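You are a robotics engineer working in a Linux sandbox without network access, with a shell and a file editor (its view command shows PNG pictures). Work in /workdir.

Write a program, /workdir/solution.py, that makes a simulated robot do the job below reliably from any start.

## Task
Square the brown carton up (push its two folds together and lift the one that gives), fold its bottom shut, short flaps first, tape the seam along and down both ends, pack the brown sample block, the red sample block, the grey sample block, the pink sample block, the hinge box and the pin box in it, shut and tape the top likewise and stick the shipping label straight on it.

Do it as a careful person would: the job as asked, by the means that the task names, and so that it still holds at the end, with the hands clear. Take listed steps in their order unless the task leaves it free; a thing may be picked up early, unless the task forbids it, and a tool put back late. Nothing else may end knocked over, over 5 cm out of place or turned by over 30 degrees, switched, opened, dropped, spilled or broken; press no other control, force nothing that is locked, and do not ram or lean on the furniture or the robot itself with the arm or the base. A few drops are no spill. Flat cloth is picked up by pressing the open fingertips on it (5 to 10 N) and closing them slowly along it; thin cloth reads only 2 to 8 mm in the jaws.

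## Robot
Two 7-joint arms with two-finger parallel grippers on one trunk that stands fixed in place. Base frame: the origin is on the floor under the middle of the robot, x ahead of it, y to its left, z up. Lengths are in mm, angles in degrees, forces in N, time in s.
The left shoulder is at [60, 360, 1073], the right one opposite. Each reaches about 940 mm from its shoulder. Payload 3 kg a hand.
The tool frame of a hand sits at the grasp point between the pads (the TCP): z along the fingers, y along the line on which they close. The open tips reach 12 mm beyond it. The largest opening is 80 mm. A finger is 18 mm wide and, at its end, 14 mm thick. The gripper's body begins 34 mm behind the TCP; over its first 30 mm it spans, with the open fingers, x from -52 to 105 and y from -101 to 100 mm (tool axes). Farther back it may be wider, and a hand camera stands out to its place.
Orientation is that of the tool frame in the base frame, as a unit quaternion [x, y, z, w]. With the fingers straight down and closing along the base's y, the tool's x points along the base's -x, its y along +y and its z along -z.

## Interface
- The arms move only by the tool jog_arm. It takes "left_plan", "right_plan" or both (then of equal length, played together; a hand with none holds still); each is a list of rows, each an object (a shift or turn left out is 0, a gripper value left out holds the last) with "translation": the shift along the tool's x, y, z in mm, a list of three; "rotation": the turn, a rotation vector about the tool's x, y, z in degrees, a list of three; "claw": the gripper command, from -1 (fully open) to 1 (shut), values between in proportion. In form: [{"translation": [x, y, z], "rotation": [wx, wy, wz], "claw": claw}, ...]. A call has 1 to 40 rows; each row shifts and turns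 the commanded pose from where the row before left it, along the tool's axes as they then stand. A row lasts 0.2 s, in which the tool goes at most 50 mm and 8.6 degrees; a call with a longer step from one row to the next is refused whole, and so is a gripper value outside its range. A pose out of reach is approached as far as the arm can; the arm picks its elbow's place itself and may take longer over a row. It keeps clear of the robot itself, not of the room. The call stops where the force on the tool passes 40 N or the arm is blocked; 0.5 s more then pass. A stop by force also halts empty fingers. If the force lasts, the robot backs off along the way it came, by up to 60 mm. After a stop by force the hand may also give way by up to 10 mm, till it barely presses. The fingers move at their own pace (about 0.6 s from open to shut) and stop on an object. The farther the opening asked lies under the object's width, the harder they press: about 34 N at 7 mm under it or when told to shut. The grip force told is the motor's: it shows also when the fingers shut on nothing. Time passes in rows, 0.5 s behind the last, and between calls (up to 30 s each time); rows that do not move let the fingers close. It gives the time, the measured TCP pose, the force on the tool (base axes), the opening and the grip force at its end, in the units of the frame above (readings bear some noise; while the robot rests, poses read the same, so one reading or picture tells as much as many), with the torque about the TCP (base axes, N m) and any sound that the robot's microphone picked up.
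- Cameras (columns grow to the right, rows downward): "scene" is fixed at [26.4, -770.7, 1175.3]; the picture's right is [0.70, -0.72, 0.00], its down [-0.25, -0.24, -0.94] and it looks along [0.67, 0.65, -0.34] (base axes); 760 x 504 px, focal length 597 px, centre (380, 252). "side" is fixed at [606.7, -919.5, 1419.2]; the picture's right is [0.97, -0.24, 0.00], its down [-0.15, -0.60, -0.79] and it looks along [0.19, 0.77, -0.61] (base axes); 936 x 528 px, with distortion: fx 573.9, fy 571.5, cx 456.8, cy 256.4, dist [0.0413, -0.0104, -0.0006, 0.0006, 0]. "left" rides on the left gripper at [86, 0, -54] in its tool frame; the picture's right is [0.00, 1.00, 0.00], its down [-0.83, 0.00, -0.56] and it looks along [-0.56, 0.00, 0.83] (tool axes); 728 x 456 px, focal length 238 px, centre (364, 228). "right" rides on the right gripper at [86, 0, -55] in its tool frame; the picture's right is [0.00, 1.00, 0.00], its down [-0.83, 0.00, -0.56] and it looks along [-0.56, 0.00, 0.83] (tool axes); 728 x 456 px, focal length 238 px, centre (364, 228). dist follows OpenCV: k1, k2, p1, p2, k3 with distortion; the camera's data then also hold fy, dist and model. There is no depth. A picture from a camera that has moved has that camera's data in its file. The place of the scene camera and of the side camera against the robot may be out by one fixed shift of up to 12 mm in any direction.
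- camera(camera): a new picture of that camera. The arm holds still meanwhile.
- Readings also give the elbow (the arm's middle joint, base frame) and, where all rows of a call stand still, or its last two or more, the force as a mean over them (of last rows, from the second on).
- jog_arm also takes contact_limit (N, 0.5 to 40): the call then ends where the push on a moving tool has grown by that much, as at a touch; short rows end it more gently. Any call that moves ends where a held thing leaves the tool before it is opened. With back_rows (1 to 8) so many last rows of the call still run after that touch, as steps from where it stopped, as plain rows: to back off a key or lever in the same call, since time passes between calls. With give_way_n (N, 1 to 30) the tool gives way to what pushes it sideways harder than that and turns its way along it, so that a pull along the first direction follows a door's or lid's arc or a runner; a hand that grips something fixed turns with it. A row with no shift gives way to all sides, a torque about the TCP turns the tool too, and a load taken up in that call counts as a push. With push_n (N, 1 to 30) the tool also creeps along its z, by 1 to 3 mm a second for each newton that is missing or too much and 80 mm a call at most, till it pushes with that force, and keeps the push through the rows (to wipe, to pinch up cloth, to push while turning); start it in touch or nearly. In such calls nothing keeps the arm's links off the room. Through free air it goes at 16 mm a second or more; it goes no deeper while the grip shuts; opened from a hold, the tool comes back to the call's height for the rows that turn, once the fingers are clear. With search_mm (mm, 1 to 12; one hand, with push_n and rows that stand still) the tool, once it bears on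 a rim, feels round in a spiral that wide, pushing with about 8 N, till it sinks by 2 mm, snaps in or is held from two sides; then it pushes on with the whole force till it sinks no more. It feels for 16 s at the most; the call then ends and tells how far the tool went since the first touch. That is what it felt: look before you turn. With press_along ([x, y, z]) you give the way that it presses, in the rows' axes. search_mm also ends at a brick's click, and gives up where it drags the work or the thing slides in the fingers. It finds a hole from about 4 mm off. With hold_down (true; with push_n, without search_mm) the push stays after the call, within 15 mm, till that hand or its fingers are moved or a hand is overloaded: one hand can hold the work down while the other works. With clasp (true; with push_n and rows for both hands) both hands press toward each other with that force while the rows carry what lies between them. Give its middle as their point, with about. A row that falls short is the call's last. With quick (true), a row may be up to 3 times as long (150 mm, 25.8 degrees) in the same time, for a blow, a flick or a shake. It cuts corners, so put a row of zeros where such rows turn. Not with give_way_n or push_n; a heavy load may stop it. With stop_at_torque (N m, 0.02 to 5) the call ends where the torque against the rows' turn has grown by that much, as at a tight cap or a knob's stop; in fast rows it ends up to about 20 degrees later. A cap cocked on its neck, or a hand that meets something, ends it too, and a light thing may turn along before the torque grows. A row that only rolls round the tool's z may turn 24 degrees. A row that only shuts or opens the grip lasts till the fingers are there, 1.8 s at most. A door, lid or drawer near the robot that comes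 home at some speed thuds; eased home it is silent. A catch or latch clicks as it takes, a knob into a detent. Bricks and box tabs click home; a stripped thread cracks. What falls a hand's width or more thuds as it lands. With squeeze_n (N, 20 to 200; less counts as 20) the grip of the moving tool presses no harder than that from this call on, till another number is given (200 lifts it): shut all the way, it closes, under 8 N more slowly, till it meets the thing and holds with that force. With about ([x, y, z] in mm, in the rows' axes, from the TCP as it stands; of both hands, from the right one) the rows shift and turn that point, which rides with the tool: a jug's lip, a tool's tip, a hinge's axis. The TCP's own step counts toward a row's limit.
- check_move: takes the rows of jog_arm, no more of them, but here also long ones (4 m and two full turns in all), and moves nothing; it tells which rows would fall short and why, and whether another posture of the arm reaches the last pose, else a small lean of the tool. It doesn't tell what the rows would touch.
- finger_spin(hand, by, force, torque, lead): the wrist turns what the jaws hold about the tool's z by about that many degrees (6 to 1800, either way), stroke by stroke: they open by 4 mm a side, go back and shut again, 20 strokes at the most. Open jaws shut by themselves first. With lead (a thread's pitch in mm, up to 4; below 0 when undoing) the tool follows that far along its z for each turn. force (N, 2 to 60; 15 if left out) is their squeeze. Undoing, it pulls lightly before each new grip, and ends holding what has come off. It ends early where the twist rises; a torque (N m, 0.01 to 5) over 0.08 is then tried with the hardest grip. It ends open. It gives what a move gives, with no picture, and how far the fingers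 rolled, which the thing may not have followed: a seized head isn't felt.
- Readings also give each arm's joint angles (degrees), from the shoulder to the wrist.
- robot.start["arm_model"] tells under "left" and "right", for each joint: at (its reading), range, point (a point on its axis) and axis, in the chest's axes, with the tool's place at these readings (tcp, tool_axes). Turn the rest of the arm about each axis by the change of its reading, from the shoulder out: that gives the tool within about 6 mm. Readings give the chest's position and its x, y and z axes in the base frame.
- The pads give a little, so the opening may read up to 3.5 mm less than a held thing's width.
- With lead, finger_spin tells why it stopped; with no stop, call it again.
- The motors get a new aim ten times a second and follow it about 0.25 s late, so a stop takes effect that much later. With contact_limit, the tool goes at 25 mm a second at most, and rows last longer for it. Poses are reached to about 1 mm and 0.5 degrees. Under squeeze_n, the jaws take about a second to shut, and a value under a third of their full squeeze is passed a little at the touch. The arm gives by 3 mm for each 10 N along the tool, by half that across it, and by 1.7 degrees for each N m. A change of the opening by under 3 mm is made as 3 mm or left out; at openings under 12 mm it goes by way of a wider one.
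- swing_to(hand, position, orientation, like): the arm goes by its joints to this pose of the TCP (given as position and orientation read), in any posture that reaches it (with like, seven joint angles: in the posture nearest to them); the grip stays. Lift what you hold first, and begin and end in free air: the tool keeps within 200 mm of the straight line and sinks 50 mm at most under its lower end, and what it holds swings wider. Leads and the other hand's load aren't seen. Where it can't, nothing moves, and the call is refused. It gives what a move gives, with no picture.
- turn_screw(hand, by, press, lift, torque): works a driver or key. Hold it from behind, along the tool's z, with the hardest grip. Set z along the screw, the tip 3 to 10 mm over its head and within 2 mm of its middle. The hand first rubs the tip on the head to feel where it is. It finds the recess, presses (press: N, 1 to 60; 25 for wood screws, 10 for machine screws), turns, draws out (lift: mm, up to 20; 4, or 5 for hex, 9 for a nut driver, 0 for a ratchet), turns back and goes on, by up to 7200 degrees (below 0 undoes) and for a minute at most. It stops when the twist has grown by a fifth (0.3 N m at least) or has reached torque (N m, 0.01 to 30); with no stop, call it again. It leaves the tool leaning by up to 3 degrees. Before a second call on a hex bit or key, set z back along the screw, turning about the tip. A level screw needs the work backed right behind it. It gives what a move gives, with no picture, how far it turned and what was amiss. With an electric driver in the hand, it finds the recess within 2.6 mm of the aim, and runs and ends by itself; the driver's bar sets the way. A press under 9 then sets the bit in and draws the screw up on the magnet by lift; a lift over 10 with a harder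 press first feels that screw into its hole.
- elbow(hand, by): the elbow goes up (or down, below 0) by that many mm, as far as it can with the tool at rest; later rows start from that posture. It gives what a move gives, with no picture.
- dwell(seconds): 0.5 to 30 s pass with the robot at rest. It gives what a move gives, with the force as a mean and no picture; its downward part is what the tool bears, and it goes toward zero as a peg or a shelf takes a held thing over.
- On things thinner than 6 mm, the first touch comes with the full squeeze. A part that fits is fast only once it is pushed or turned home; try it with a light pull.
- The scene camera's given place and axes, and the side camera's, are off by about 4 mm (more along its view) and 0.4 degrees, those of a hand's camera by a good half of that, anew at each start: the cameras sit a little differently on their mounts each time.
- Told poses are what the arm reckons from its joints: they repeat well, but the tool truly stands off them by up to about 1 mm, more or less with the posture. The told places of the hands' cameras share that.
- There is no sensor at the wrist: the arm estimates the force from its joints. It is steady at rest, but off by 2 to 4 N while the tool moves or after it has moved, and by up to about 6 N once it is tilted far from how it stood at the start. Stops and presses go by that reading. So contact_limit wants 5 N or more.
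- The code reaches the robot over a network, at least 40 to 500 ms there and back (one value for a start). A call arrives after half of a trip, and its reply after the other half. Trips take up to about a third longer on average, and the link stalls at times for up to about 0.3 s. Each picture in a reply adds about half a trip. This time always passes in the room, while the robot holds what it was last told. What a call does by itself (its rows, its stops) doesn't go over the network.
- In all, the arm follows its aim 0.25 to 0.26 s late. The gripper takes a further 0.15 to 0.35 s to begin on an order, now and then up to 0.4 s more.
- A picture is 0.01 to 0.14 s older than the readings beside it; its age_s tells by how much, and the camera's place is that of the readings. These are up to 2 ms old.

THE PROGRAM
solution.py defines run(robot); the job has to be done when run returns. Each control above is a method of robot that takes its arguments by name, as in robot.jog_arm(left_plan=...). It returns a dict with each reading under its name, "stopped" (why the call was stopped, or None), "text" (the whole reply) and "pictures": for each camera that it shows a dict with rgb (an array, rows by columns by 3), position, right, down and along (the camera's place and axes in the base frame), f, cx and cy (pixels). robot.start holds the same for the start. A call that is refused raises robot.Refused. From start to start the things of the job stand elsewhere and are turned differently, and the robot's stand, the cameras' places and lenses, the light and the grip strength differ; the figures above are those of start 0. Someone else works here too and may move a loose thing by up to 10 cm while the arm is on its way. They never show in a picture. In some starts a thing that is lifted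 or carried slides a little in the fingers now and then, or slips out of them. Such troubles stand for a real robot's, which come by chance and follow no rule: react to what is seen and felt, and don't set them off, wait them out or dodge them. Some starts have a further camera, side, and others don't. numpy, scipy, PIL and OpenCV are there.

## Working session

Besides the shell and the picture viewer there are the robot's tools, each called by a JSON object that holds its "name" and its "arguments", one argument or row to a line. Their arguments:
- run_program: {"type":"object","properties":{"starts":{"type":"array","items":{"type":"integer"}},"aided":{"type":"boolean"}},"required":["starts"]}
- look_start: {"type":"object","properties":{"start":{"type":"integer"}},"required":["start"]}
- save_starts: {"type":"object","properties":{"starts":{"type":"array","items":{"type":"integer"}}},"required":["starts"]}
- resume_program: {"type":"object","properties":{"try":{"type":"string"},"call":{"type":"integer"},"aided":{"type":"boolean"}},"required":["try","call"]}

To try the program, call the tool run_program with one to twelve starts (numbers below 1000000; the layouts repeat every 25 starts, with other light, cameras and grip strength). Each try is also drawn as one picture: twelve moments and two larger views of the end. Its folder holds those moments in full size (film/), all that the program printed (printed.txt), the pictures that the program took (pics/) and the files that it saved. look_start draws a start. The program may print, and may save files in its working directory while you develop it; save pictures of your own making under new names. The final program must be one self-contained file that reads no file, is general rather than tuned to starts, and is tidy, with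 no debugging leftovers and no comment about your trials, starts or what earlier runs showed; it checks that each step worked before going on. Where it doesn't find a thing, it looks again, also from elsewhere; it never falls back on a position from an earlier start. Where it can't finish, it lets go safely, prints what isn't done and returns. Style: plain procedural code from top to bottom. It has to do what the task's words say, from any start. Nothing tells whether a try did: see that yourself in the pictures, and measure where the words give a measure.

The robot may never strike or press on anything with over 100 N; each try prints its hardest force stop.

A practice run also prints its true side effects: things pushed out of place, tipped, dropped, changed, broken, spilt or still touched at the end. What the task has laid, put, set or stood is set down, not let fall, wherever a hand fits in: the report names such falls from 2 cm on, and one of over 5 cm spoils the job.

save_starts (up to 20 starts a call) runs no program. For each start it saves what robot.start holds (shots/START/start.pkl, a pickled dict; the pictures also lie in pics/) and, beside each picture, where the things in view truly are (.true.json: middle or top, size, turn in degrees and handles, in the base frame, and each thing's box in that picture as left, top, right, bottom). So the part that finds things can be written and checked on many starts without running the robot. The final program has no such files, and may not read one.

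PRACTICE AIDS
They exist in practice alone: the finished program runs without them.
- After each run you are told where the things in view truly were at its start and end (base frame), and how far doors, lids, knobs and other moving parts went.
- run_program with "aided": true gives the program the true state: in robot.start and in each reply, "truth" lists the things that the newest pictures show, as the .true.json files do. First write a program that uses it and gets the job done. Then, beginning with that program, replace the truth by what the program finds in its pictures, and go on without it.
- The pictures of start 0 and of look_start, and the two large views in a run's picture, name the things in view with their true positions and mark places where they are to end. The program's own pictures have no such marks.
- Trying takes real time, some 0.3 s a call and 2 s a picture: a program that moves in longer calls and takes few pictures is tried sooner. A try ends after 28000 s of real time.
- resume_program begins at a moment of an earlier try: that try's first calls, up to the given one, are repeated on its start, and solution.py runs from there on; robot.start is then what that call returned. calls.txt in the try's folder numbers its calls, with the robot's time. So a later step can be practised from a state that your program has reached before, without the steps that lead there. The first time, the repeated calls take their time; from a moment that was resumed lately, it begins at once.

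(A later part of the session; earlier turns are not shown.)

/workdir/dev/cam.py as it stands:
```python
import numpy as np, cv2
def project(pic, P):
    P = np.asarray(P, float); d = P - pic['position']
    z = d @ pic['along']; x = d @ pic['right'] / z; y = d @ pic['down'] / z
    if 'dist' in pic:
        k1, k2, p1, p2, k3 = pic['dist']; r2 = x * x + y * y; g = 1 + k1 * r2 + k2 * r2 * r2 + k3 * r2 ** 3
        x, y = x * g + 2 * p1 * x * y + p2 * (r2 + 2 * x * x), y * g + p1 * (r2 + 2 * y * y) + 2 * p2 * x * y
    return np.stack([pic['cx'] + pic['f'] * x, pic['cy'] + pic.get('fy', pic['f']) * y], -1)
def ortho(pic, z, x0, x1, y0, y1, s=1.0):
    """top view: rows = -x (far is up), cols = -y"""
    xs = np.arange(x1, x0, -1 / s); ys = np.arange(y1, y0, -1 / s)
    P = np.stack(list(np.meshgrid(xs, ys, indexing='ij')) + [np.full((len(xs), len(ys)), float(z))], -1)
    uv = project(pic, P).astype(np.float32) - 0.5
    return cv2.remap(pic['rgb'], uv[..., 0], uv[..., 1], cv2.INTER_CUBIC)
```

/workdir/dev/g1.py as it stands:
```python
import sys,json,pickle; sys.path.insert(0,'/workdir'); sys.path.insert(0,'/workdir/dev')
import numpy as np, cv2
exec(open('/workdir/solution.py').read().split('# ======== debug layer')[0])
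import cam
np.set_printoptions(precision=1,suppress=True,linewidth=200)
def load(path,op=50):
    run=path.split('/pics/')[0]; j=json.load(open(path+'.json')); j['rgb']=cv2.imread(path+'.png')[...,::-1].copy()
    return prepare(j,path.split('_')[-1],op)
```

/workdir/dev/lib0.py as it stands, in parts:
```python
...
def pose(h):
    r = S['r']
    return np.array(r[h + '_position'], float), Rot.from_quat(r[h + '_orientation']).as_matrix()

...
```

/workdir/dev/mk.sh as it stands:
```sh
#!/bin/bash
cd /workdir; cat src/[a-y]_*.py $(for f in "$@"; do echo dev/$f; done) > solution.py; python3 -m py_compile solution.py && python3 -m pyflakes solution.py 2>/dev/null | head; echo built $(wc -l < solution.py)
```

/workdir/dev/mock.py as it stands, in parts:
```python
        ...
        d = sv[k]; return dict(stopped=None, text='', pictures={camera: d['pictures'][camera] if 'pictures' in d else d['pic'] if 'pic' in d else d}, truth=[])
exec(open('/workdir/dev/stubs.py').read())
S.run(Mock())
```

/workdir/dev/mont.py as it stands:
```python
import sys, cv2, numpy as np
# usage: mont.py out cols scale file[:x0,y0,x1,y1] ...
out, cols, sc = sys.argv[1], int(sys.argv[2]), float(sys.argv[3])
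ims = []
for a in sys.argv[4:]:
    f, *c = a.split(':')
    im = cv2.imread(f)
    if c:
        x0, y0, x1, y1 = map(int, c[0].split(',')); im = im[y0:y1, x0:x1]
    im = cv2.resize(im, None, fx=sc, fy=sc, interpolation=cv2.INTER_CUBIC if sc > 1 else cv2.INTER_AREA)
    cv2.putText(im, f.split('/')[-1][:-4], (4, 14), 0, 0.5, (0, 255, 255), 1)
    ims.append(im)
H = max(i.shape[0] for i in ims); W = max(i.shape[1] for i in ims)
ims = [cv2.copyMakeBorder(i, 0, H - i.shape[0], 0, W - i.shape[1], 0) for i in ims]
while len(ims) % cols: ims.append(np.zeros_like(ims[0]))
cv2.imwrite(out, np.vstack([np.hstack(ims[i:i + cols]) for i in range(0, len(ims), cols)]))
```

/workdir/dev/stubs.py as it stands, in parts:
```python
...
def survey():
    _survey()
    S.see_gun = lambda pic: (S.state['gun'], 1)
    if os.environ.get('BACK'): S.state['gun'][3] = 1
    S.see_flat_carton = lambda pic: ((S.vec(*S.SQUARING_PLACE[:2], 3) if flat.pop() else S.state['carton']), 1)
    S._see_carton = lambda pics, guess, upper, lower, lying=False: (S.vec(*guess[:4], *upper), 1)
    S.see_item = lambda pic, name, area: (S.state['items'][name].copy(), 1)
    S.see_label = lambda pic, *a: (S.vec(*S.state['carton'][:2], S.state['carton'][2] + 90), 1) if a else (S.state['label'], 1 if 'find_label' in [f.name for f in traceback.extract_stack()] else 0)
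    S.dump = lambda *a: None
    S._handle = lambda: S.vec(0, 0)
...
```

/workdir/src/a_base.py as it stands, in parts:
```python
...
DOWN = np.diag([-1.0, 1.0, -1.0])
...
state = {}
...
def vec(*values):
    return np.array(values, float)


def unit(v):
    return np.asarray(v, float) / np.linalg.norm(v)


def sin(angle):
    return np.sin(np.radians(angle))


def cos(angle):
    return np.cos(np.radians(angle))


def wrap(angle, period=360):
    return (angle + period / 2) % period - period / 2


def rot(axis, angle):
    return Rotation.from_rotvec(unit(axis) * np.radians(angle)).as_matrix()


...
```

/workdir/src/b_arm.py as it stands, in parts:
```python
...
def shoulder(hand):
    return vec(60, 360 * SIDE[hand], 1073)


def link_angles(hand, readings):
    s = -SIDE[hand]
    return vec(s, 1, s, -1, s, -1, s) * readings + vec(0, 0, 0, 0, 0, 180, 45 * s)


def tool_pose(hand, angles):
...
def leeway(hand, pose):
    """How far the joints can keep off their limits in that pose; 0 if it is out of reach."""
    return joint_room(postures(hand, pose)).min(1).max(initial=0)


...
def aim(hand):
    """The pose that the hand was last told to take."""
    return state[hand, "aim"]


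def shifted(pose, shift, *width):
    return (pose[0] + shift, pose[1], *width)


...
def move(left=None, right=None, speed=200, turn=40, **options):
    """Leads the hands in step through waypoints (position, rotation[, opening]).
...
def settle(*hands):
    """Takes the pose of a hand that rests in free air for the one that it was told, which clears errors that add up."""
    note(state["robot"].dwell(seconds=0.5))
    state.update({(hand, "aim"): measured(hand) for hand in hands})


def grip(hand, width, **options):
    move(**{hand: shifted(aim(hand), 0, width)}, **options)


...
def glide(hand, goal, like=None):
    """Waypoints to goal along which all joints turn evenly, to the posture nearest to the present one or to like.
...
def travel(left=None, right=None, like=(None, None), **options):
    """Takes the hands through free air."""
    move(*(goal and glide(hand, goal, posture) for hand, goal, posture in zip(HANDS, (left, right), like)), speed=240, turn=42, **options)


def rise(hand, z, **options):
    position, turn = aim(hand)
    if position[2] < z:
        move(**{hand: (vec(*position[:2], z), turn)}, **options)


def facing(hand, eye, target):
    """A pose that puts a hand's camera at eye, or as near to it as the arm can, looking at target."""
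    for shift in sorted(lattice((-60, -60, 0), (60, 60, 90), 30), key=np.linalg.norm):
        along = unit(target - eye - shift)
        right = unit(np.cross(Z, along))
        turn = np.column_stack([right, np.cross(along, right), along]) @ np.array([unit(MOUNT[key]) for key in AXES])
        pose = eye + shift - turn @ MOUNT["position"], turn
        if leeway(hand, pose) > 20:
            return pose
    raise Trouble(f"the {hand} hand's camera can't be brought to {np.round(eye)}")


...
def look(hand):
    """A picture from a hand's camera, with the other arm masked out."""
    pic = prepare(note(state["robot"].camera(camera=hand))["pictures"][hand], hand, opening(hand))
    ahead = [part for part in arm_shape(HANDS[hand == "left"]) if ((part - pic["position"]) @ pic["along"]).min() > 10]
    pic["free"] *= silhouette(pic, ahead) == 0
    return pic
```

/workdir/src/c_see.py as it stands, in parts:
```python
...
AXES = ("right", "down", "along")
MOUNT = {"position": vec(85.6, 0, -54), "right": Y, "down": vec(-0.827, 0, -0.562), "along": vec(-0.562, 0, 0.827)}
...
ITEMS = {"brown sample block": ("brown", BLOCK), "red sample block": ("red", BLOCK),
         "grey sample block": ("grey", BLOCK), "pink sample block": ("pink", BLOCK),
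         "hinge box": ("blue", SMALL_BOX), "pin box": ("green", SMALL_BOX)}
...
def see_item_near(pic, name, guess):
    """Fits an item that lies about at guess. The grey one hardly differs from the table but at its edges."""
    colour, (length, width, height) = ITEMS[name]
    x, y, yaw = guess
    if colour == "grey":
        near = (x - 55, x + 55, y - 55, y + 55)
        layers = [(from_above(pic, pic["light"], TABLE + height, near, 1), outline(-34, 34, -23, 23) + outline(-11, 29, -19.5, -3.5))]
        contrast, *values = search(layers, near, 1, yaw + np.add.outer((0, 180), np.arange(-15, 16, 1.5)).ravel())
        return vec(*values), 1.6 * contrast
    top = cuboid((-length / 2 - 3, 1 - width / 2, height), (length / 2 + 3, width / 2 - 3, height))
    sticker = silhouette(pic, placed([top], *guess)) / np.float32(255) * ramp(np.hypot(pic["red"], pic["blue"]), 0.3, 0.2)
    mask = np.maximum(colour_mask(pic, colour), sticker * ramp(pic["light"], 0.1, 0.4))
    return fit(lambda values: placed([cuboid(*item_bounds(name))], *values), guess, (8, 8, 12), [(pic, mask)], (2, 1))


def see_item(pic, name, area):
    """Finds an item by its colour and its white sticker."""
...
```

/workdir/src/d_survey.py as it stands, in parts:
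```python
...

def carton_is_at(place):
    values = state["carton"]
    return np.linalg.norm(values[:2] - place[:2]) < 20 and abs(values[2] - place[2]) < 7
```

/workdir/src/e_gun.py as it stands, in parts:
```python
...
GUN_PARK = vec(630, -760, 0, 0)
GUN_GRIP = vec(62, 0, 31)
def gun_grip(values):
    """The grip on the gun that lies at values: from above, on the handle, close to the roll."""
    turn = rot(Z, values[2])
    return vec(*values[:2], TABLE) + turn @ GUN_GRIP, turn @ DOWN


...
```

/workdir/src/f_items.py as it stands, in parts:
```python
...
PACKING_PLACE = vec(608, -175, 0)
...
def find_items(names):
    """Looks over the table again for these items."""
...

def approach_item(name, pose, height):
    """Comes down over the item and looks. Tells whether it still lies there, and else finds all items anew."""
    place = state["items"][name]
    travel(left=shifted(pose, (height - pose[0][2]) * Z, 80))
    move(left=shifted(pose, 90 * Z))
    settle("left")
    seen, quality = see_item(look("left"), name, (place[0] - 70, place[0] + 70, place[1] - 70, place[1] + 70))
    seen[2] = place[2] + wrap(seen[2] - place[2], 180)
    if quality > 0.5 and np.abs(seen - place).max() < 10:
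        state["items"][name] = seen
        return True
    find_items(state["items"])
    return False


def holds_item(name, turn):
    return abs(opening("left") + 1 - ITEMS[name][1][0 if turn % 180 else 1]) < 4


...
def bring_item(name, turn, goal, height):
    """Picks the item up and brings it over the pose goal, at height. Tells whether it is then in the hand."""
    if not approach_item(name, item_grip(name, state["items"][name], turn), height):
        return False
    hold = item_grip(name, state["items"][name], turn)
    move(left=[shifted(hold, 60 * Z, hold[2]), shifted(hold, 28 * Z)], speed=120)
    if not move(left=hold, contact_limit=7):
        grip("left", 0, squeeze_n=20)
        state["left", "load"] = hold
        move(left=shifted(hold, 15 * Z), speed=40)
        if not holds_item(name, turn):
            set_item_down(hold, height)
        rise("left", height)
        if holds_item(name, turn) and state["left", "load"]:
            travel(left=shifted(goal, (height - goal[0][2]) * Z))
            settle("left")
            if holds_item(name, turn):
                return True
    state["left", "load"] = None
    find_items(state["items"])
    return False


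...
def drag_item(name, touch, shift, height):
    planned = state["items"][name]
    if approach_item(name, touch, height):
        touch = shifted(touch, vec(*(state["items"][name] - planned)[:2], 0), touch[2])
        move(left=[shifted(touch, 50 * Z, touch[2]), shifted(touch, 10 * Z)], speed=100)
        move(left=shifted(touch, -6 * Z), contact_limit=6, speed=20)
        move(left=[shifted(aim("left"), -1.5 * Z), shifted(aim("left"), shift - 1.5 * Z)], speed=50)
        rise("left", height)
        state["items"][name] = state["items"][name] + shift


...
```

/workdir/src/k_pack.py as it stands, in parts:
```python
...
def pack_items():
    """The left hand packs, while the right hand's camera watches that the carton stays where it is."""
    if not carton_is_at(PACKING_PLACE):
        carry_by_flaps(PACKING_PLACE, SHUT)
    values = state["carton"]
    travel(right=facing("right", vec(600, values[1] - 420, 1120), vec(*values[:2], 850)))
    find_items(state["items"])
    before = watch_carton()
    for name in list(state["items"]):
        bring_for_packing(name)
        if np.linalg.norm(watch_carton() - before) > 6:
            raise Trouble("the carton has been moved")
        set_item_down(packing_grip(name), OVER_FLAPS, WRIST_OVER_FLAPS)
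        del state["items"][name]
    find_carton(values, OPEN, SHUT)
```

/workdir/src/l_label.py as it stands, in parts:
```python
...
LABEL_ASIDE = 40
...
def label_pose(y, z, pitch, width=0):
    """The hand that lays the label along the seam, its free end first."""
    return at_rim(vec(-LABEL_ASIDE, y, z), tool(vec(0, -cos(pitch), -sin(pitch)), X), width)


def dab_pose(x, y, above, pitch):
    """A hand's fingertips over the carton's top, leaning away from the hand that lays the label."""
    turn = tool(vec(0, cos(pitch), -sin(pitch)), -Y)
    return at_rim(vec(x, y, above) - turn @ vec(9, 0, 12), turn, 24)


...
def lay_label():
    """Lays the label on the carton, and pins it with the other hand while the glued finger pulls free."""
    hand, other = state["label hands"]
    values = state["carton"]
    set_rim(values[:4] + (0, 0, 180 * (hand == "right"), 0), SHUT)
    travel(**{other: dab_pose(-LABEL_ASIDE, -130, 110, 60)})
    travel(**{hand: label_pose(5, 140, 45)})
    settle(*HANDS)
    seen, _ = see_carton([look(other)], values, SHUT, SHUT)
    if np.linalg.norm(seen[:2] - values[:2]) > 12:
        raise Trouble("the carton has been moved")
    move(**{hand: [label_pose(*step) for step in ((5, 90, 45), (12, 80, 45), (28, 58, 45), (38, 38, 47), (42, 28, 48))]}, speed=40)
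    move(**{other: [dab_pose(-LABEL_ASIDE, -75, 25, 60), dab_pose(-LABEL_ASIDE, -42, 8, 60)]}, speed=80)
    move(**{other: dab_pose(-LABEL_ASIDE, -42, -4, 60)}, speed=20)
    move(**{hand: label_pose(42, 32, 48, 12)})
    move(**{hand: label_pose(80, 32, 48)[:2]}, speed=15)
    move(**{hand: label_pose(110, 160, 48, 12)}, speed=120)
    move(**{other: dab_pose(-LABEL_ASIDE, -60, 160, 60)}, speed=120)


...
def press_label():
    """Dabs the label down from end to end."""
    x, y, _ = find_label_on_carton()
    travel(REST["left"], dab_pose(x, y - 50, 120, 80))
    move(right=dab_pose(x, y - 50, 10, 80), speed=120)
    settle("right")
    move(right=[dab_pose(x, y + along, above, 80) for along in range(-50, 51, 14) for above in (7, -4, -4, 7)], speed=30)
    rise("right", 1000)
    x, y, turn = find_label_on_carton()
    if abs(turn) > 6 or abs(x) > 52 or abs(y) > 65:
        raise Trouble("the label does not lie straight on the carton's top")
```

```bash
cd /workdir && sed -i 's/guess, (8, 8, 12), \[(pic, mask)\], (2, 1))/guess, (8, 8, 12), [(pic, mask)], (4, 2, 1))/' src/c_see.py && bash dev/mk.sh && cat > dev/i4.py <<'E'
exec(open('/workdir/dev/g1.py').read())
import glob, os
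from multiprocessing import Pool
def job(st):
    state.update(pickle.load(open(f'/workdir/runs/077_start{st}/state_survey.pkl','rb')))
    out=[]; rng=np.random.default_rng(st)
    for f in sorted(glob.glob(f'/workdir/runs/077_start{st}/pics/*_left.json'))[4:]:
        j=json.load(open(f))
        if not (895<j['position'][2]<925 and j['along'][2]<-0.8): continue
        p=load(f[:-5],80); turn=np.column_stack([p[k] for k in AXES])@np.array([MOUNT[k] for k in AXES]); tcp=p['position']-turn@MOUNT['position']
        area=(tcp[0]-70,tcp[0]+70,tcp[1]-70,tcp[1]+70)
        r=[(n,)+see_item(p,n,area) for n in ITEMS]; r=[x for x in r if x[2]>0.4 and np.linalg.norm(x[1][:2]-tcp[:2])<30]
        for n,v,q in r:
            errs=[]
            for k in range(3):
                w,q2=see_item_near(p,n,v+rng.uniform(-4,4,3)); d=w-v; d[2]=wrap(d[2],180); errs.append(f'{np.abs(d).max():.1f}/{q2:.2f}')
            out.append(f"{st} {f[-13:-10]} {n[:5]} q{q:.2f} "+' '.join(errs))
        if not r: out.append(f'{st} {f[-13:-10]} none')
        if len(out)>11: break
    return out
with Pool(5) as P:
    for o in P.map(job,[0,1,4,6,8]): print(' | '.join(o))
E
nproc; time python3 dev/i4.py; cat dev/v9.py | head -30
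```

```text
built 1712
2
0 015 brown q0.93 0.0/0.93 0.0/0.93 0.1/0.93 | 0 015 grey  q0.91 2.0/0.94 0.3/0.93 1.8/0.93 | 0 027 brown q0.91 0.0/0.91 0.0/0.91 0.0/0.91 | 0 058 hinge q1.00 0.0/1.00 0.0/1.00 0.1/1.00 | 0 289 brown q0.95 0.0/0.95 0.1/0.95 0.0/0.95 | 0 308 red s q1.00 0.0/1.00 0.0/1.00 0.0/1.00 | 0 323 red s q1.00 0.0/1.00 0.0/1.00 0.0/1.00 | 0 343 grey  q1.22 1.6/1.21 1.1/1.19 1.1/1.23 | 0 362 pink  q1.00 0.1/1.00 0.1/1.00 0.0/1.00 | 0 381 hinge q1.00 0.1/1.00 0.2/1.00 0.1/1.00 | 0 394 hinge q0.95 0.3/1.00 0.2/1.00 0.3/1.00 | 0 412 pin b q0.95 0.5/1.00 0.3/1.00 0.5/1.00
1 015 brown q1.00 0.0/1.00 0.0/1.00 0.0/1.00 | 1 015 grey  q0.47 14.7/0.73 15.1/0.74 15.8/0.73 | 1 036 pin b q1.00 0.0/1.00 0.0/1.00 0.1/1.00 | 1 057 grey  q1.05 2.3/1.04 2.5/1.03 1.8/1.04 | 1 088 red s q1.00 0.0/1.00 0.0/1.00 0.0/1.00 | 1 298 brown q0.97 0.0/0.97 0.0/0.97 0.1/0.97 | 1 317 red s q1.00 0.0/1.00 0.0/1.00 0.0/1.00 | 1 336 none | 1 344 none | 1 351 none | 1 359 none | 1 366 none
4 015 brown q0.99 0.1/0.99 0.0/0.99 0.1/0.99 | 4 015 grey  q0.96 1.3/1.00 0.9/1.00 0.4/1.00 | 4 036 grey  q1.43 1.4/1.37 0.7/1.36 0.1/1.44 | 4 088 hinge q0.99 0.1/0.99 0.0/0.99 0.0/0.99 | 4 329 brown q1.00 0.0/1.00 0.0/1.00 0.0/1.00 | 4 346 brown q1.00 0.0/1.00 0.0/1.00 0.0/1.00 | 4 365 red s q1.00 0.0/1.00 0.1/1.00 0.0/1.00 | 4 384 grey  q1.14 0.5/1.09 0.1/1.15 1.1/1.07 | 4 396 grey  q1.26 0.6/1.22 0.6/1.26 0.6/1.24 | 4 415 pink  q1.00 0.0/1.00 0.0/1.00 0.0/1.00 | 4 434 hinge q1.00 0.1/1.00 0.0/1.00 0.1/1.00 | 4 453 pin b q1.00 0.0/1.00 0.0/1.00 0.0/1.00
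6 231 brown q1.00 0.1/1.00 0.1/1.00 0.1/1.00 | 6 249 brown q0.99 0.1/0.99 0.1/0.99 0.0/0.99 | 6 268 red s q1.00 0.0/1.00 0.0/1.00 0.0/1.00 | 6 287 grey  q0.96 1.0/0.99 0.7/0.98 0.4/1.01 | 6 306 pink  q1.00 0.1/1.00 0.0/1.00 0.0/1.00 | 6 334 hinge q1.00 0.1/0.99 0.0/1.00 0.0/1.00 | 6 352 hinge q1.00 0.1/1.00 0.1/1.00 0.0/1.00 | 6 371 pin b q1.00 0.0/1.00 0.0/1.00 0.0/1.00
8 015 brown q1.00 0.0/1.00 0.0/1.00 0.0/1.00 | 8 036 grey  q0.90 1.1/0.91 1.0/0.89 0.7/0.90 | 8 067 none | 8 297 brown q0.98 0.1/0.98 0.0/0.98 0.0/0.98 | 8 297 grey  q1.20 0.4/1.19 0.9/1.16 0.8/1.19 | 8 316 red s q1.00 0.0/1.00 0.0/1.00 0.0/1.00 | 8 335 grey  q1.01 0.0/1.01 0.4/0.98 0.5/0.99
from v5 import *
np.set_printoptions(precision=2)
CD=[];GD=[];E={}
for s in ST:
    P=getcal(s); T=alltruth(s)
    state['label']=see_label(P['a'])[0]
    its=[t for t in T if 'block' in t['name'] or ' box' in t['name']]
    for n in 'ac':
        t0=time.time(); o=f'{s:2d}{n}'
        for name in ITEMS:
            v,q,sc=see_item(P[n],name,(510,950,-220,440)); t=min(its,key=lambda t:np.hypot(*(v[:2]-t['centre'][:2])))
            e=np.r_[v[:2]-t['centre'][:2],wrap(v[2]-t['yaw'],180)]; E.setdefault((name,n),[]).append(np.r_[e,q,sc])
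            if np.abs(e).max()>5: print(s,n,name,e,round(q,2),round(sc,2),t['centre'])
print(time.time()-t0)
for k in E: print(k,np.median(E[k],0),np.std(E[k],0)[:3],np.min(E[k],0)[3:])
real	0m12.164s
user	0m23.542s
sys	0m0.287s
```

```bash
cd /workdir && cat > /tmp/a.py <<'E'
exec(open('/workdir/dev/g1.py').read())
for z in (765,830,875,930,990,1030):
    print(z,[round(leeway('left',(vec(60+d*cos(-43),360+d*sin(-43),z),DOWN))) for d in range(760,830,5)], [round(leeway('left',(vec(60+d*cos(-43),360+d*sin(-43),z),rot(Z,180)@DOWN))) for d in range(760,830,5)])
import time; t=time.time(); leeway('left',(vec(600,0,900),DOWN)); print(time.time()-t)
state.update(pickle.load(open('/workdir/runs/077_start1/state_turn_carton_over.pkl','rb'))); print(state['items'], state['carton'])
for k in (336,344,351):
    p=load(f'/workdir/runs/077_start1/pics/{k}_left',80); print(see_item_near(p,'grey sample block',state['items']['grey sample block']))
for s in (0,1,4,6,8):
    print(pickle.load(open(f'/workdir/runs/077_start{s}/state_turn_carton_over.pkl','rb'))['carton'])
E
python3 /tmp/a.py
```

```text
765 [36, 35, 33, 32, 30, 28, 26, 23, 17, 0, 0, 0, 0, 0] [36, 35, 33, 32, 30, 28, 26, 23, 17, 0, 0, 0, 0, 0]
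830 [43, 42, 41, 39, 38, 36, 34, 32, 29, 25, 0, 0, 0, 0] [43, 42, 41, 39, 38, 36, 34, 32, 29, 25, 0, 0, 0, 0]
875 [47, 46, 45, 43, 42, 40, 38, 36, 33, 29, 0, 0, 0, 0] [47, 46, 45, 43, 42, 40, 38, 36, 33, 29, 0, 0, 0, 0]
930 [51, 50, 49, 47, 45, 44, 41, 39, 34, 0, 0, 0, 0, 0] [51, 50, 49, 47, 45, 44, 41, 39, 34, 0, 0, 0, 0, 0]
990 [54, 53, 51, 49, 45, 41, 36, 28, 0, 0, 0, 0, 0, 0] [54, 53, 51, 49, 45, 41, 36, 28, 0, 0, 0, 0, 0, 0]
1030 [53, 50, 46, 43, 38, 32, 0, 0, 0, 0, 0, 0, 0, 0] [53, 50, 46, 43, 38, 32, 0, 0, 0, 0, 0, 0, 0, 0]
0.00046825408935546875
{'brown sample block': array([730., 165.,  90.]), 'red sample block': array([820., 180.,  90.]), 'grey sample block': array([655., 255.,   0.]), 'pink sample block': array([627.6, 150.6, 295.4]), 'hinge box': array([780.3,  60.8, 291.7]), 'pin box': array([640.,  30.,  90.])} [ 608.9 -175.3    0.6   91.4    2.3    2.    -6.     1.8]
(array([657., 255.,   0.]), 1.365847682952881)
(array([657., 255.,   0.]), 1.399478340148926)
(array([657., 255.,   0.]), 1.3533711433410645)
[ 607.5 -176.6   -0.4   92.3    2.1    1.7   -9.8   -6.1]
[ 608.9 -175.3    0.6   91.4    2.3    2.    -6.     1.8]
[ 609.1 -174.8    0.4   91.4    2.3    1.6   -6.    -0.7]
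[ 609.4 -174.2    0.6   91.7    2.3    2.    -6.6    0.2]
[ 608.3 -174.4    0.1   92.3    2.     2.4   -8.    -2. ]
```

```bash
cd /workdir && for s in 0 1 4 6; do grep -h "press_label\|lay_label" runs/077_start$s/trace.txt | sed -e 's/T\[[^]]*\] //g; s/q\[[^]]*\]//g' | cut -c1-170 | grep -v CAM | awk 'NR>3'; echo; done | head -70
```

```text
502 1127.5 lay_label [617, -378, 868] F[-0.7, -0.2, 1.6] o23.4   
503 1129.0 lay_label [617, -377, 862] F[-4.8, -0.2, 17.1] o23.4   
504 1130.5 lay_label [570, -310, 877] F[0.2, -0.9, -4.2] o12.2   
505 1134.0 lay_label [547, -279, 877] F[1.1, -2.3, -3.1] o12.2   
506 1136.1 lay_label [530, -253, 1004] F[-0.9, -1.1, -3.3] o12.2   
507 1138.3 lay_label [628, -391, 1020] F[0.2, 0.8, 0.2] o23.4   
511 1148.0 press_label [562, 151, 1098] F[-0.2, -0.2, 0.0] o12.2  | [618, -383, 979] F[0.2, 0.6, -0.3] o23.4   
512 1149.9 press_label [617, -382, 869] F[0.4, -0.8, -0.3] o23.4   
514 1157.6 press_label [593, -349, 860] F[-0.8, 0.4, 2.2] o23.4  stopped in row 28 (right hand): the force on the tool passed its limit at 40 N (the readin 
525 1178.8 press_label [559, 150, 1100] F[-0.4, -1.6, -1.1] o30.4  | [618, -383, 978] F[0.3, -1.1, 0.9] o23.4   
526 1180.7 press_label [618, -383, 867] F[-0.4, 0.1, 0.6] o23.4   
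528 1190.9 press_label [580, -329, 866] F[-1.0, -1.2, -1.1] o23.4   
529 1195.7 press_label [562, -302, 860] F[-0.7, 0.6, 1.8] o23.4  stopped in row 20 (right hand): the force on the tool passed its limit at 40 N (the readin 
539 1215.0 press_label [560, 150, 1100] F[0.0, -0.7, -0.9] o30.4  | [617, -382, 978] F[-0.3, -0.3, 0.3] o23.4   
540 1217.0 press_label [617, -381, 867] F[0.1, -0.5, 0.6] o23.4   
542 1227.3 press_label [580, -330, 865] F[0.2, 0.7, 0.2] o23.4   
543 1232.6 press_label [561, -302, 866] F[0.2, -0.1, 2.2] o23.4   
544 1234.3 press_label [562, -303, 1001] F[1.2, -0.1, 0.1] o23.4   

643 1280.6 lay_label [684, -330, 872] F[-1.1, 1.6, 2.7] o0.3   
644 1283.2 lay_label [637, -263, 867] F[-3.7, -1.2, -2.3] o23.6   
645 1284.4 lay_label [638, -263, 860] F[-3.0, 0.1, 4.4] o23.6   
646 1285.7 lay_label [684, -330, 877] F[0.0, 0.2, 1.2] o12.2   
647 1288.9 lay_label [706, -363, 877] F[-0.6, -0.1, 0.2] o12.2   
648 1290.7 lay_label [723, -387, 1004] F[-1.0, 0.8, 0.9] o12.2   
649 1292.9 lay_label [628, -247, 1020] F[-1.7, -0.8, -3.8] o23.6   
653 1301.5 press_label [559, 151, 1100] F[-1.2, -2.4, -1.5] o23.6  | [683, -328, 979] F[-0.1, -0.9, 0.9] o24.3   
654 1303.1 press_label [683, -328, 868] F[-0.4, -0.2, 0.7] o24.3   
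656 1312.8 press_label [646, -274, 865] F[-0.7, -0.1, 0.0] o24.3   
657 1317.8 press_label [628, -248, 865] F[-0.5, -0.4, -0.7] o24.3   
658 1319.2 press_label [628, -248, 1001] F[-0.7, -0.3, 0.0] o24.3   

544 1006.0 lay_label [620, -376, 868] F[-1.9, -0.8, -0.4] o24.1   
545 1007.3 lay_label [621, -375, 860] F[-4.8, -0.5, 12.2] o24.2   
546 1009.3 lay_label [570, -310, 876] F[1.0, -0.3, 0.0] o12.3   
547 1012.4 lay_label [548, -279, 876] F[2.9, 0.1, -0.1] o12.3   
548 1014.2 lay_label [531, -253, 1004] F[1.4, -1.2, -1.6] o12.3   
549 1016.1 lay_label [630, -390, 1020] F[-1.2, 1.0, -0.7] o24.1   
553 1023.9 press_label [561, 150, 1098] F[0.6, -0.9, -0.2] o12.3  | [619, -374, 979] F[-1.5, -1.7, 0.3] o24.1   
554 1026.2 press_label [619, -374, 870] F[-0.4, 0.5, 0.8] o24.1   
556 1035.9 press_label [582, -321, 864] F[0.2, -1.9, 0.0] o24.1   
557 1040.9 press_label [563, -294, 865] F[-0.2, -1.2, 0.0] o24.1   
558 1042.4 press_label [563, -293, 1000] F[-1.2, -0.3, 0.2] o24.1   

464 937.1 lay_label [618, -375, 867] F[-2.2, -0.2, 0.8] o24.0   
465 938.4 lay_label [618, -375, 860] F[-5.5, 0.4, 14.3] o24.5   
466 939.7 lay_label [570, -308, 877] F[2.2, -0.2, -1.1] o12.2   
467 943.0 lay_label [547, -276, 877] F[1.6, -0.1, -0.2] o12.2   
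468 945.0 lay_label [530, -252, 1005] F[1.6, 0.0, -1.1] o12.2   
469 947.0 lay_label [628, -390, 1019] F[-1.4, 0.4, 0.1] o24.0   
473 955.7 press_label [561, 150, 1101] F[0.3, 0.0, 0.9] o12.2  | [621, -376, 977] F[-0.4, -0.1, -1.0] o24.0   
474 957.3 press_label [621, -375, 867] F[-0.6, 0.3, 0.0] o24.0   
476 967.2 press_label [583, -323, 865] F[-0.2, 0.5, -0.4] o24.0   
477 972.3 press_label [565, -296, 865] F[0.6, -0.2, -0.1] o24.0   
478 973.7 press_label [564, -295, 1000] F[0.5, 0.0, 0.2] o24.0   
```

```bash
cd /workdir && python3 - <<'E'
s=open('src/b_arm.py').read()
old=s[s.index('def rise('):s.index('def facing(')]
new='''def raised(hand, pose, z):
    """The pose at height z, drawn toward the shoulder if the arm doesn't reach that far up there."""
    inward = unit(vec(*(shoulder(hand) - pose[0])[:2], 0))
    poses = [(vec(*pose[0][:2], z) + pull * inward, *pose[1:]) for pull in range(0, 121, 10)]
    return next((above for above in poses if leeway(hand, shifted(above, -4 * inward)) > 10), poses[0])


def rise(hand, z, **options):
    start = aim(hand)
    if start[0][2] < z:
        move(**{hand: [raised(hand, start, height) for height in (min(start[0][2] + 110, z), z)]}, **options)


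'''
s=s.replace(old,new); open('src/b_arm.py','w').write(s)

s=open('src/f_items.py').read()
old=s[s.index('def approach_item('):s.index('def holds_item(')]
new='''def lies_at(seen, place, slack):
    return np.linalg.norm(seen[:2] - place[:2]) < slack and abs(wrap(seen[2] - place[2], 180)) < slack


def approach_item(name, pose, height):
    """Comes down over the item and looks. Tells whether it still lies there, and else finds all items anew."""
    place = state["items"][name]
    for seen_from_afar in (False, True):
        travel(left=raised("left", (*pose[:2], 80), height))
        move(left=shifted(pose, 90 * Z))
        settle("left")
        seen, quality = see_item_near(look("left"), name, place)
        if quality > 0.5 and lies_at(seen, place, 10):
            state["items"][name] = vec(*seen[:2], place[2] + wrap(seen[2] - place[2], 180))
            return True
        if seen_from_afar:
            return True
        find_items(state["items"])
        if not lies_at(state["items"][name], place, 4):
            return False
        state["items"][name] = place


'''
s=s.replace(old,new)
s=s.replace('''            travel(left=shifted(goal, (height - goal[0][2]) * Z))
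''','''            travel(left=raised("left", goal[:2], height))
''')
s=s.replace('''        move(left=[shifted(touch, 50 * Z, touch[2]), shifted(touch, 10 * Z)], speed=100)
''','''        grip("left", touch[2], squeeze_n=200)
        move(left=shifted(touch, 12 * Z), speed=100)
''')
open('src/f_items.py','w').write(s)

s=open('src/d_survey.py').read()
s=s.replace('''def carton_is_at(place):
    values = state["carton"]
    return np.linalg.norm(values[:2] - place[:2]) < 20 and''','''def carton_is_at(place, slack=20):
    values = state["carton"]
    return np.linalg.norm(values[:2] - place[:2]) < slack and''')
open('src/d_survey.py','w').write(s)
s=open('src/k_pack.py').read()
s=s.replace('if not carton_is_at(PACKING_PLACE):','if not carton_is_at(PACKING_PLACE, 7):')
open('src/k_pack.py','w').write(s)

s=open('src/l_label.py').read()
s=s.replace('''    travel(**{other: dab_pose(-LABEL_ASIDE, -130, 110, 60)})
    travel(**{hand: label_pose(5, 140, 45)})
''','''    travel(**{hand: label_pose(5, 140, 45)})
    travel(**{other: dab_pose(-LABEL_ASIDE, -130, 110, 60)})
''')
s=s.replace('''dab_pose(-LABEL_ASIDE, -42, 8, 60)]}, speed=80)
    move(**{other: dab_pose(-LABEL_ASIDE, -42, -4, 60)}, speed=20)
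''','''dab_pose(-LABEL_ASIDE, -42, 12, 60)]}, speed=80)
    move(**{other: dab_pose(-LABEL_ASIDE, -42, -6, 60)}, contact_limit=6, speed=15)
    move(**{other: shifted(aim(other), -3 * Z)})
''')
s=s.replace('''    move(right=dab_pose(x, y - 50, 10, 80), speed=120)
    settle("right")
    move(right=[dab_pose(x, y + along, above, 80) for along in range(-50, 51, 14) for above in (7, -4, -4, 7)], speed=30)
''','''    move(right=dab_pose(x, y - 50, 14, 80), speed=120)
    settle("right")
    move(right=dab_pose(x, y - 50, -6, 80), contact_limit=6, speed=15)
    top = aim("right")[0][2] - dab_pose(x, y, 0, 80)[0][2]
    move(right=[dab_pose(x, y + along, top + above, 80) for along in range(-50, 51, 14) for above in (6, -3, -3, 6)], speed=30)
''')
open('src/l_label.py','w').write(s)
s=open('dev/stubs.py').read()
s=s.replace("    S.see_label =","    S.see_item_near = lambda pic, name, guess: (S.state['items'][name].copy(), 1)\n    S.see_label =")
open('dev/stubs.py','w').write(s)
E
grep -n "thud" runs/077_start*/trace.txt | cut -c1-330; n=$(grep thud runs/077_start0/trace.txt | grep -v item | head -1 | cut -d' ' -f1); echo $n
```

```text
runs/077_start0/trace.txt:224:270 609.5 bring_item [760, 148, 989] F[-1.0, 0.2, -0.2] T[0.02, 0.02, 0.05] o23.4 q[0, 40, 24, 74, -17, 69, -44] stopped in row 5 (left hand): the held thing left the tool; the commanded pose is now the  heard: thud
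runs/077_start0/trace.txt:394:467 1051.6 carry_gun_off [690, -760, 972] F[-0.1, 2.2, -0.8] T[-0.38, -0.04, 0.09] o0.0 q[-47, 44, 22, 71, -16, 68, -25] stopped in row 28 (right hand): the held thing left the tool; the commanded pose is now th heard: thud
runs/077_start1/trace.txt:386:472 949.4 bring_item [640, 48, 959] F[-0.9, -2.5, -3.3] T[0.06, 0.01, -0.08] o30.8 q[11, 27, 20, 100, -11, 55, -55] stopped in row 6 (left hand): the held thing left the tool; the commanded pose is now the  heard: thud
467
```

```bash
cd /workdir && awk '$1>=425 && $1<=475' runs/077_start0/trace.txt | sed -e 's/q\[[^]]*\]//g' | awk '{print}' | cut -c1-200 | grep -v "press_on\|roll " | cut -c1-190; grep -c . runs/077_start0/calls.txt; grep -n "^46[5-7]" runs/077_start0/calls.txt | cut -c1-200
```

```text
425 949.2 bring_gun [903, -457, 1042] F[-2.4, -2.8, -5.8] T[-0.19, -0.31, 0.35] o22.0   
426 952.0 bring_gun [755, -387, 1060] F[-2.2, -1.6, -3.9] T[-0.3, -0.02, 0.24] o22.0   
428 956.1 bring_gun [755, -386, 1030] F[-2.4, -3.0, -2.5] T[0.15, 0.03, 0.39] o22.0  stopped in row 13 (right hand): the force on the tool changed by as much as was asked; the 
429 957.7 bring_gun [615, -207, 859] F[-4.5, 5.7, 17.3] T[0.2, 0.02, -0.15] o36.0  | [755, -386, 1049] F[-2.7, -3.4, -5.3] T[-0.31, -0.24, 0.44] o22.0   
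431 964.1 settle   
436 977.3 settle   
444 995.0 let_flaps_go [706, -157, 891] F[0.5, -0.2, -1.8] T[-0.03, 0.09, 0.12] o0.0   
445 996.5 roll_tape [688, -180, 869] F[0.8, -1.6, -2.2] T[0.03, -0.07, -0.01] o0.0   
446 997.8 settle   
447 999.3 roll_tape [686, -179, 860] F[-6.1, -1.3, 12.6] T[0.13, 0.13, -0.01] o0.0   
455 1020.9 settle   
463 1035.0 let_flaps_go [706, -156, 892] F[0.0, -1.8, -2.8] T[0.03, 0.0, 0.01] o0.0   
464 1038.4 draw_back [662, 97, 1032] F[0.2, -4.3, -3.0] T[0.04, -0.19, -0.15] o0.0   
465 1040.3 draw_back [492, -98, 943] F[-2.0, -0.7, -4.5] T[-0.05, 0.0, 0.24] o22.0   
466 1045.0 draw_back [752, -327, 1108] F[-3.3, -1.7, -5.7] T[-0.14, -0.12, 0.25] o22.0   
467 1051.6 carry_gun_off [690, -760, 972] F[-0.1, 2.2, -0.8] T[-0.38, -0.04, 0.09] o0.0  stopped in row 28 (right hand): the held thing left the tool; the commanded pose is now th heard: thu
468 1052.8 carry_gun_off [692, -760, 971] F[0.1, 1.9, -0.9] T[-0.54, -0.07, -0.04] o0.0   
469 1054.4 let_gun_go [692, -760, 971] F[0.0, 1.8, -0.8] T[-0.52, -0.08, -0.04] o49.3   
470 1057.7 find_carton [626, -32, 1058] F[-1.5, -0.4, -1.5] T[-0.04, -0.24, -0.08] o0.0  | [625, -503, 1058] F[-0.2, -1.0, -0.5] T[-0.15, -0.04, 0.0] o49.3   
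473 1062.1 tape_is_whole [773, -460, 968] F[-0.8, -1.1, 2.2] T[-0.17, -0.06, -0.06] o49.3   
584
465:465 1040.3 s jog_arm
466:466 1045.0 s jog_arm
467:467 1051.6 s jog_arm
```

```bash
cd /workdir && ls runs/073_start17/pics | grep right.png | tail -12 | tr '\n' ' '; python3 dev/mont.py /tmp/m.png 2 0.7 runs/073_start17/pics/{451,453,457,497}_right.png; awk '$1>=440' runs/073_start17/trace.txt | sed -e 's/q\[[^]]*\]//g' | grep -i "CAM\|carry_gun\|thud" | cut -c1-190
```

```text
497_right.png 506_right.png 509_right.png 526_right.png 534_right.png 537_right.png 539_right.png 541_right.png 546_right.png 550_right.png 552_right.png 554_right.png 446 895.2 carry_gun_off [691, -760, 975] F[-1.4, 0.0, -5.4] T[-0.05, 0.08, 0.05] o22.0   
447 897.0 put_gun [705, -616, 821] F[-1.1, -0.2, 0.9] T[0.08, -0.23, 0.15] o0.0  stopped in row 6 (right hand): the held thing left the tool; the commanded pose is now the heard: thud
```

View /tmp/m.png

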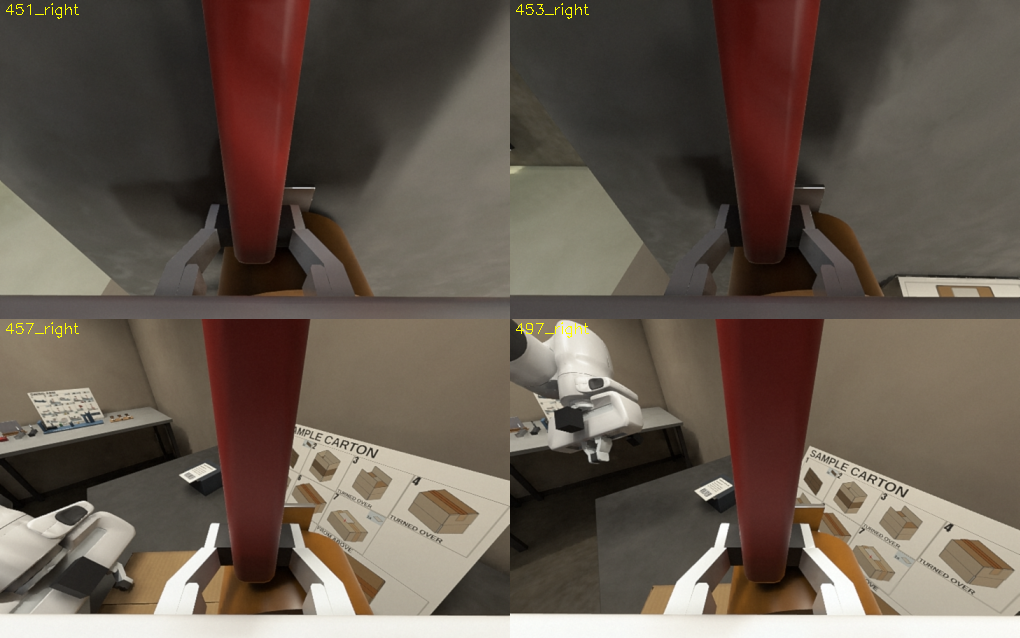

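```bash
cd /workdir && bash dev/mk.sh && cat > /tmp/a.py <<'E'
exec(open('/workdir/dev/g1.py').read())
state.update(pickle.load(open('/workdir/runs/077_start0/state_fold_long_flaps.pkl','rb')))
l=[l for l in open('/workdir/runs/077_start0/trace.txt') if l.startswith('466 ')][0]
q=json.loads(l.split(' q')[1].split(']')[0]+']')
state['now']={'right_joint angles':q}; p=tool_pose('right',link_angles('right',q)); state['right','aim']=p
gun=np.array([[-60,0,31],[62,0,31],[130,80,30],[130,-30,30],[237,-27,30]])-GUN_GRIP
for h in (200,):
  for w in glide('right',shifted(gun_grip(GUN_PARK),h*Z))[::2]:
    g=gun@(w[1]@DOWN).T+w[0]; print(w[0],'butt',g[0],'roll',(g[2]+g[3])/2,'roller',g[4])
E
python3 /tmp/a.py; grep -h "thud" runs/069_start[15]/trace.txt | cut -c1-120; ls runs/069_start1
```

```text
built 1731
[ 762.7 -342.5 1103.5] butt [ 745.8 -324.3 1223. ] roll [ 791.9 -367.2 1041.9] roller [ 766.9 -351.4  926.7]
[ 776.9 -391.4 1099.9] butt [ 733.9 -340.6 1202.1] roll [ 819.7 -429.8 1055.9] roller [ 819.4 -451.8  938.9]
[ 781.3 -443.2 1066.4] butt [ 715.8 -370.3 1139. ] roll [ 834.9 -486.5 1044.1] roller [ 858.1 -543.3  942.1]
[ 776.3 -500.6 1006.9] butt [ 691.4 -421.6 1044.9] roll [ 838.1 -538.4 1005.1] roller [ 883.2 -619.2  930.4]
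[ 762.  -565.9  977.1] butt [ 660.9 -498.   984.9] roll [ 829.6 -588.8  989.3] roller [ 895.5 -678.1  946.5]
[ 739.1 -639.5  971. ] butt [ 625.5 -596.2  961.9] roll [ 809.8 -642.2  986.6] roller [ 894.7 -724.1  970.9]
[ 709.1 -719.4  971. ] butt [ 588.1 -705.7  963.3] roll [ 779.1 -702.3  978.1] roller [ 879.9 -765.4  976.9]
145 318.8 tape_seam [692, -760, 972] F[-1.4, 1.6, -0.3] T[-0.13, 0.15, 0.1] o0.0 q[-41, 43, 13, 71, -9, 67, -28] stopped
calls.txt
carton129.pkl
carton142.pkl
carton153.pkl
carton160.pkl
carton167.pkl
carton175.pkl
carton240.pkl
carton250.pkl
carton258.pkl
carton264.pkl
carton272.pkl
carton278.pkl
film
film.png
pics
printed.txt
solution.py
state_clear_carton_area.pkl
state_fold_long_flaps.pkl
state_fold_short_flaps.pkl
state_open_carton.pkl
state_park_gun.pkl
state_square_carton.pkl
state_stand_carton.pkl
state_survey.pkl
trace.txt
```

```bash
cd /workdir && cat > /tmp/a.py <<'E'
exec(open('/workdir/dev/g1.py').read())
import glob
for s in range(25):
    T={}
    for f in glob.glob(f'/workdir/shots/{s}/pics/*.true.json'):
        j=json.load(open(f)); j=j if isinstance(j,list) else j.get('things',j)
        for t in j: T[t['name']]=t
    if s==0: print({k:v for k,v in T.items() if 'gun' in k or 'card' in k})
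    g=T.get('red tape gun')
    if not g: print(s,'none'); continue
    h=g.get('handles') or g
    c=[t for n,t in T.items() if 'card' in n]
    print(s,g['centre'],g['yaw'],[(t['centre'],t.get('size'),t['yaw']) for t in c])
E
python3 /tmp/a.py 2>&1 | cut -c1-900
```

```text
{}
0 none
1 none
2 none
3 none
4 none
5 none
6 none
7 none
8 none
9 none
10 none
11 none
12 none
13 none
14 none
15 none
16 none
17 none
18 none
19 none
20 none
21 none
22 none
23 none
24 none
```

```bash
cd /workdir && ls shots/0 shots/0/*/ | head -20; head -c 900 $(find shots/0 -name "*side*.true.json")
```

```text
shots/0:
pics
start.pkl

shots/0/pics/:
000_left.json
000_left.png
000_left.true.json
000_right.json
000_right.png
000_right.true.json
000_scene.json
000_scene.png
000_scene.true.json
000_side.json
000_side.png
000_side.true.json
{"time_s": 0.0, "things": [{"name": "brown carton", "centre": [735.0, -205.0, 742.0], "size": [240.0, 101.0, 4.0], "yaw": -90.0, "tilt": 0, "foot_top_z": [740.0, 743.0]}, {"name": "sample block", "centre": [581.0, -36.0, 751.0], "size": [70.0, 48.0, 22.0], "yaw": -87.0, "tilt": 0, "foot_top_z": [740.0, 762.0], "box": [316, 243, 348, 278]}, {"name": "brown carton inside", "top": [690.0, -205.0, 828.0], "size": [228.0, 158.0], "yaw": -90.0}, {"name": "sample block", "centre": [782.0, 197.0, 751.0], "size": [70.0, 48.0, 22.0], "yaw": -50.0, "tilt": 0, "foot_top_z": [740.0, 762.0], "box": [396, 172, 434, 198]}, {"name": "sample block", "centre": [752.0, 51.0, 751.0], "size": [70.0, 48.0, 22.0], "yaw": 7.0, "tilt": 0, "foot_top_z": [740.0, 762.0], "box": [393, 209, 433, 236]}, {"name": "sample block", "centre": [659.0, 73.0, 751.0], "size": [70.0, 48.0, 22.0], "yaw": -170.0, "tilt": 0, "foot_
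```

```bash
cd /workdir && python3 - <<'E'
import json,glob
for s in (0,1,7):
    print(s,sorted({t['name'] for f in glob.glob(f'shots/{s}/pics/*.true.json') for t in json.load(open(f))['things']}))
E
python3 - <<'E'
exec(open('/workdir/dev/g1.py').read())
import glob
for f in sorted(glob.glob('/workdir/runs/*/state_survey.pkl')):
    s=pickle.load(open(f,'rb')); g=s['gun']; print(f.split('/')[3],g[:3],round(leeway('right',gun_grip(g))), end=' | ')
E
```

```text
0 ['brown carton', 'brown carton back bottom flap', 'brown carton back wall', 'brown carton front bottom flap', 'brown carton inside', 'brown carton left bottom flap', 'brown carton left wall', 'brown carton right bottom flap', 'hinge box', 'label feeder', 'pin box', 'sample block', 'shipping label']
1 ['brown carton', 'brown carton back bottom flap', 'brown carton front bottom flap', 'brown carton inside', 'brown carton left bottom flap', 'brown carton left wall', 'brown carton right bottom flap', 'hinge box', 'pin box', 'sample block', 'shipping label']
7 ['brown carton', 'brown carton back bottom flap', 'brown carton back wall', 'brown carton front bottom flap', 'brown carton inside', 'brown carton left bottom flap', 'brown carton left top flap', 'brown carton left wall', 'brown carton right bottom flap', 'hinge box', 'pin box', 'sample block', 'shipping label']
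062_start1 [ 666.8 -738.9   17.6] 38 | 062_start13 [ 675.5 -566.7    6.8] 48 | 062_start5 [ 761.3 -582.9    5.9] 25 | 069_start1 [ 666.1 -738.9   17.5] 38 | 069_start13 [ 675.3 -566.7    6.7] 48 | 069_start5 [ 761.4 -582.6    5.9] 25 | 070_start1 [ 666.9 -738.9   17.6] 38 | 070_start13 [ 675.5 -566.7    6.7] 48 | 070_start5 [ 761.4 -582.9    5.8] 25 | 073_start13 [ 675.3 -566.7    6.7] 48 | 073_start17 [ 641.6 -613.     0. ] 50 | 073_start20 [ 639.5 -608.8   10.1] 51 | 077_start0 [ 640.8 -659.3   10.4] 48 | 077_start1 [ 666.3 -738.7   17.4] 38 | 077_start3 [ 652.8 -640.     0.9] 47 | 077_start4 [ 640.5 -663.7    9.7] 48 | 077_start6 [ 672.1 -599.1   22.4] 48 | 077_start8 [ 678.5 -714.6   14.1] 37 | 
```

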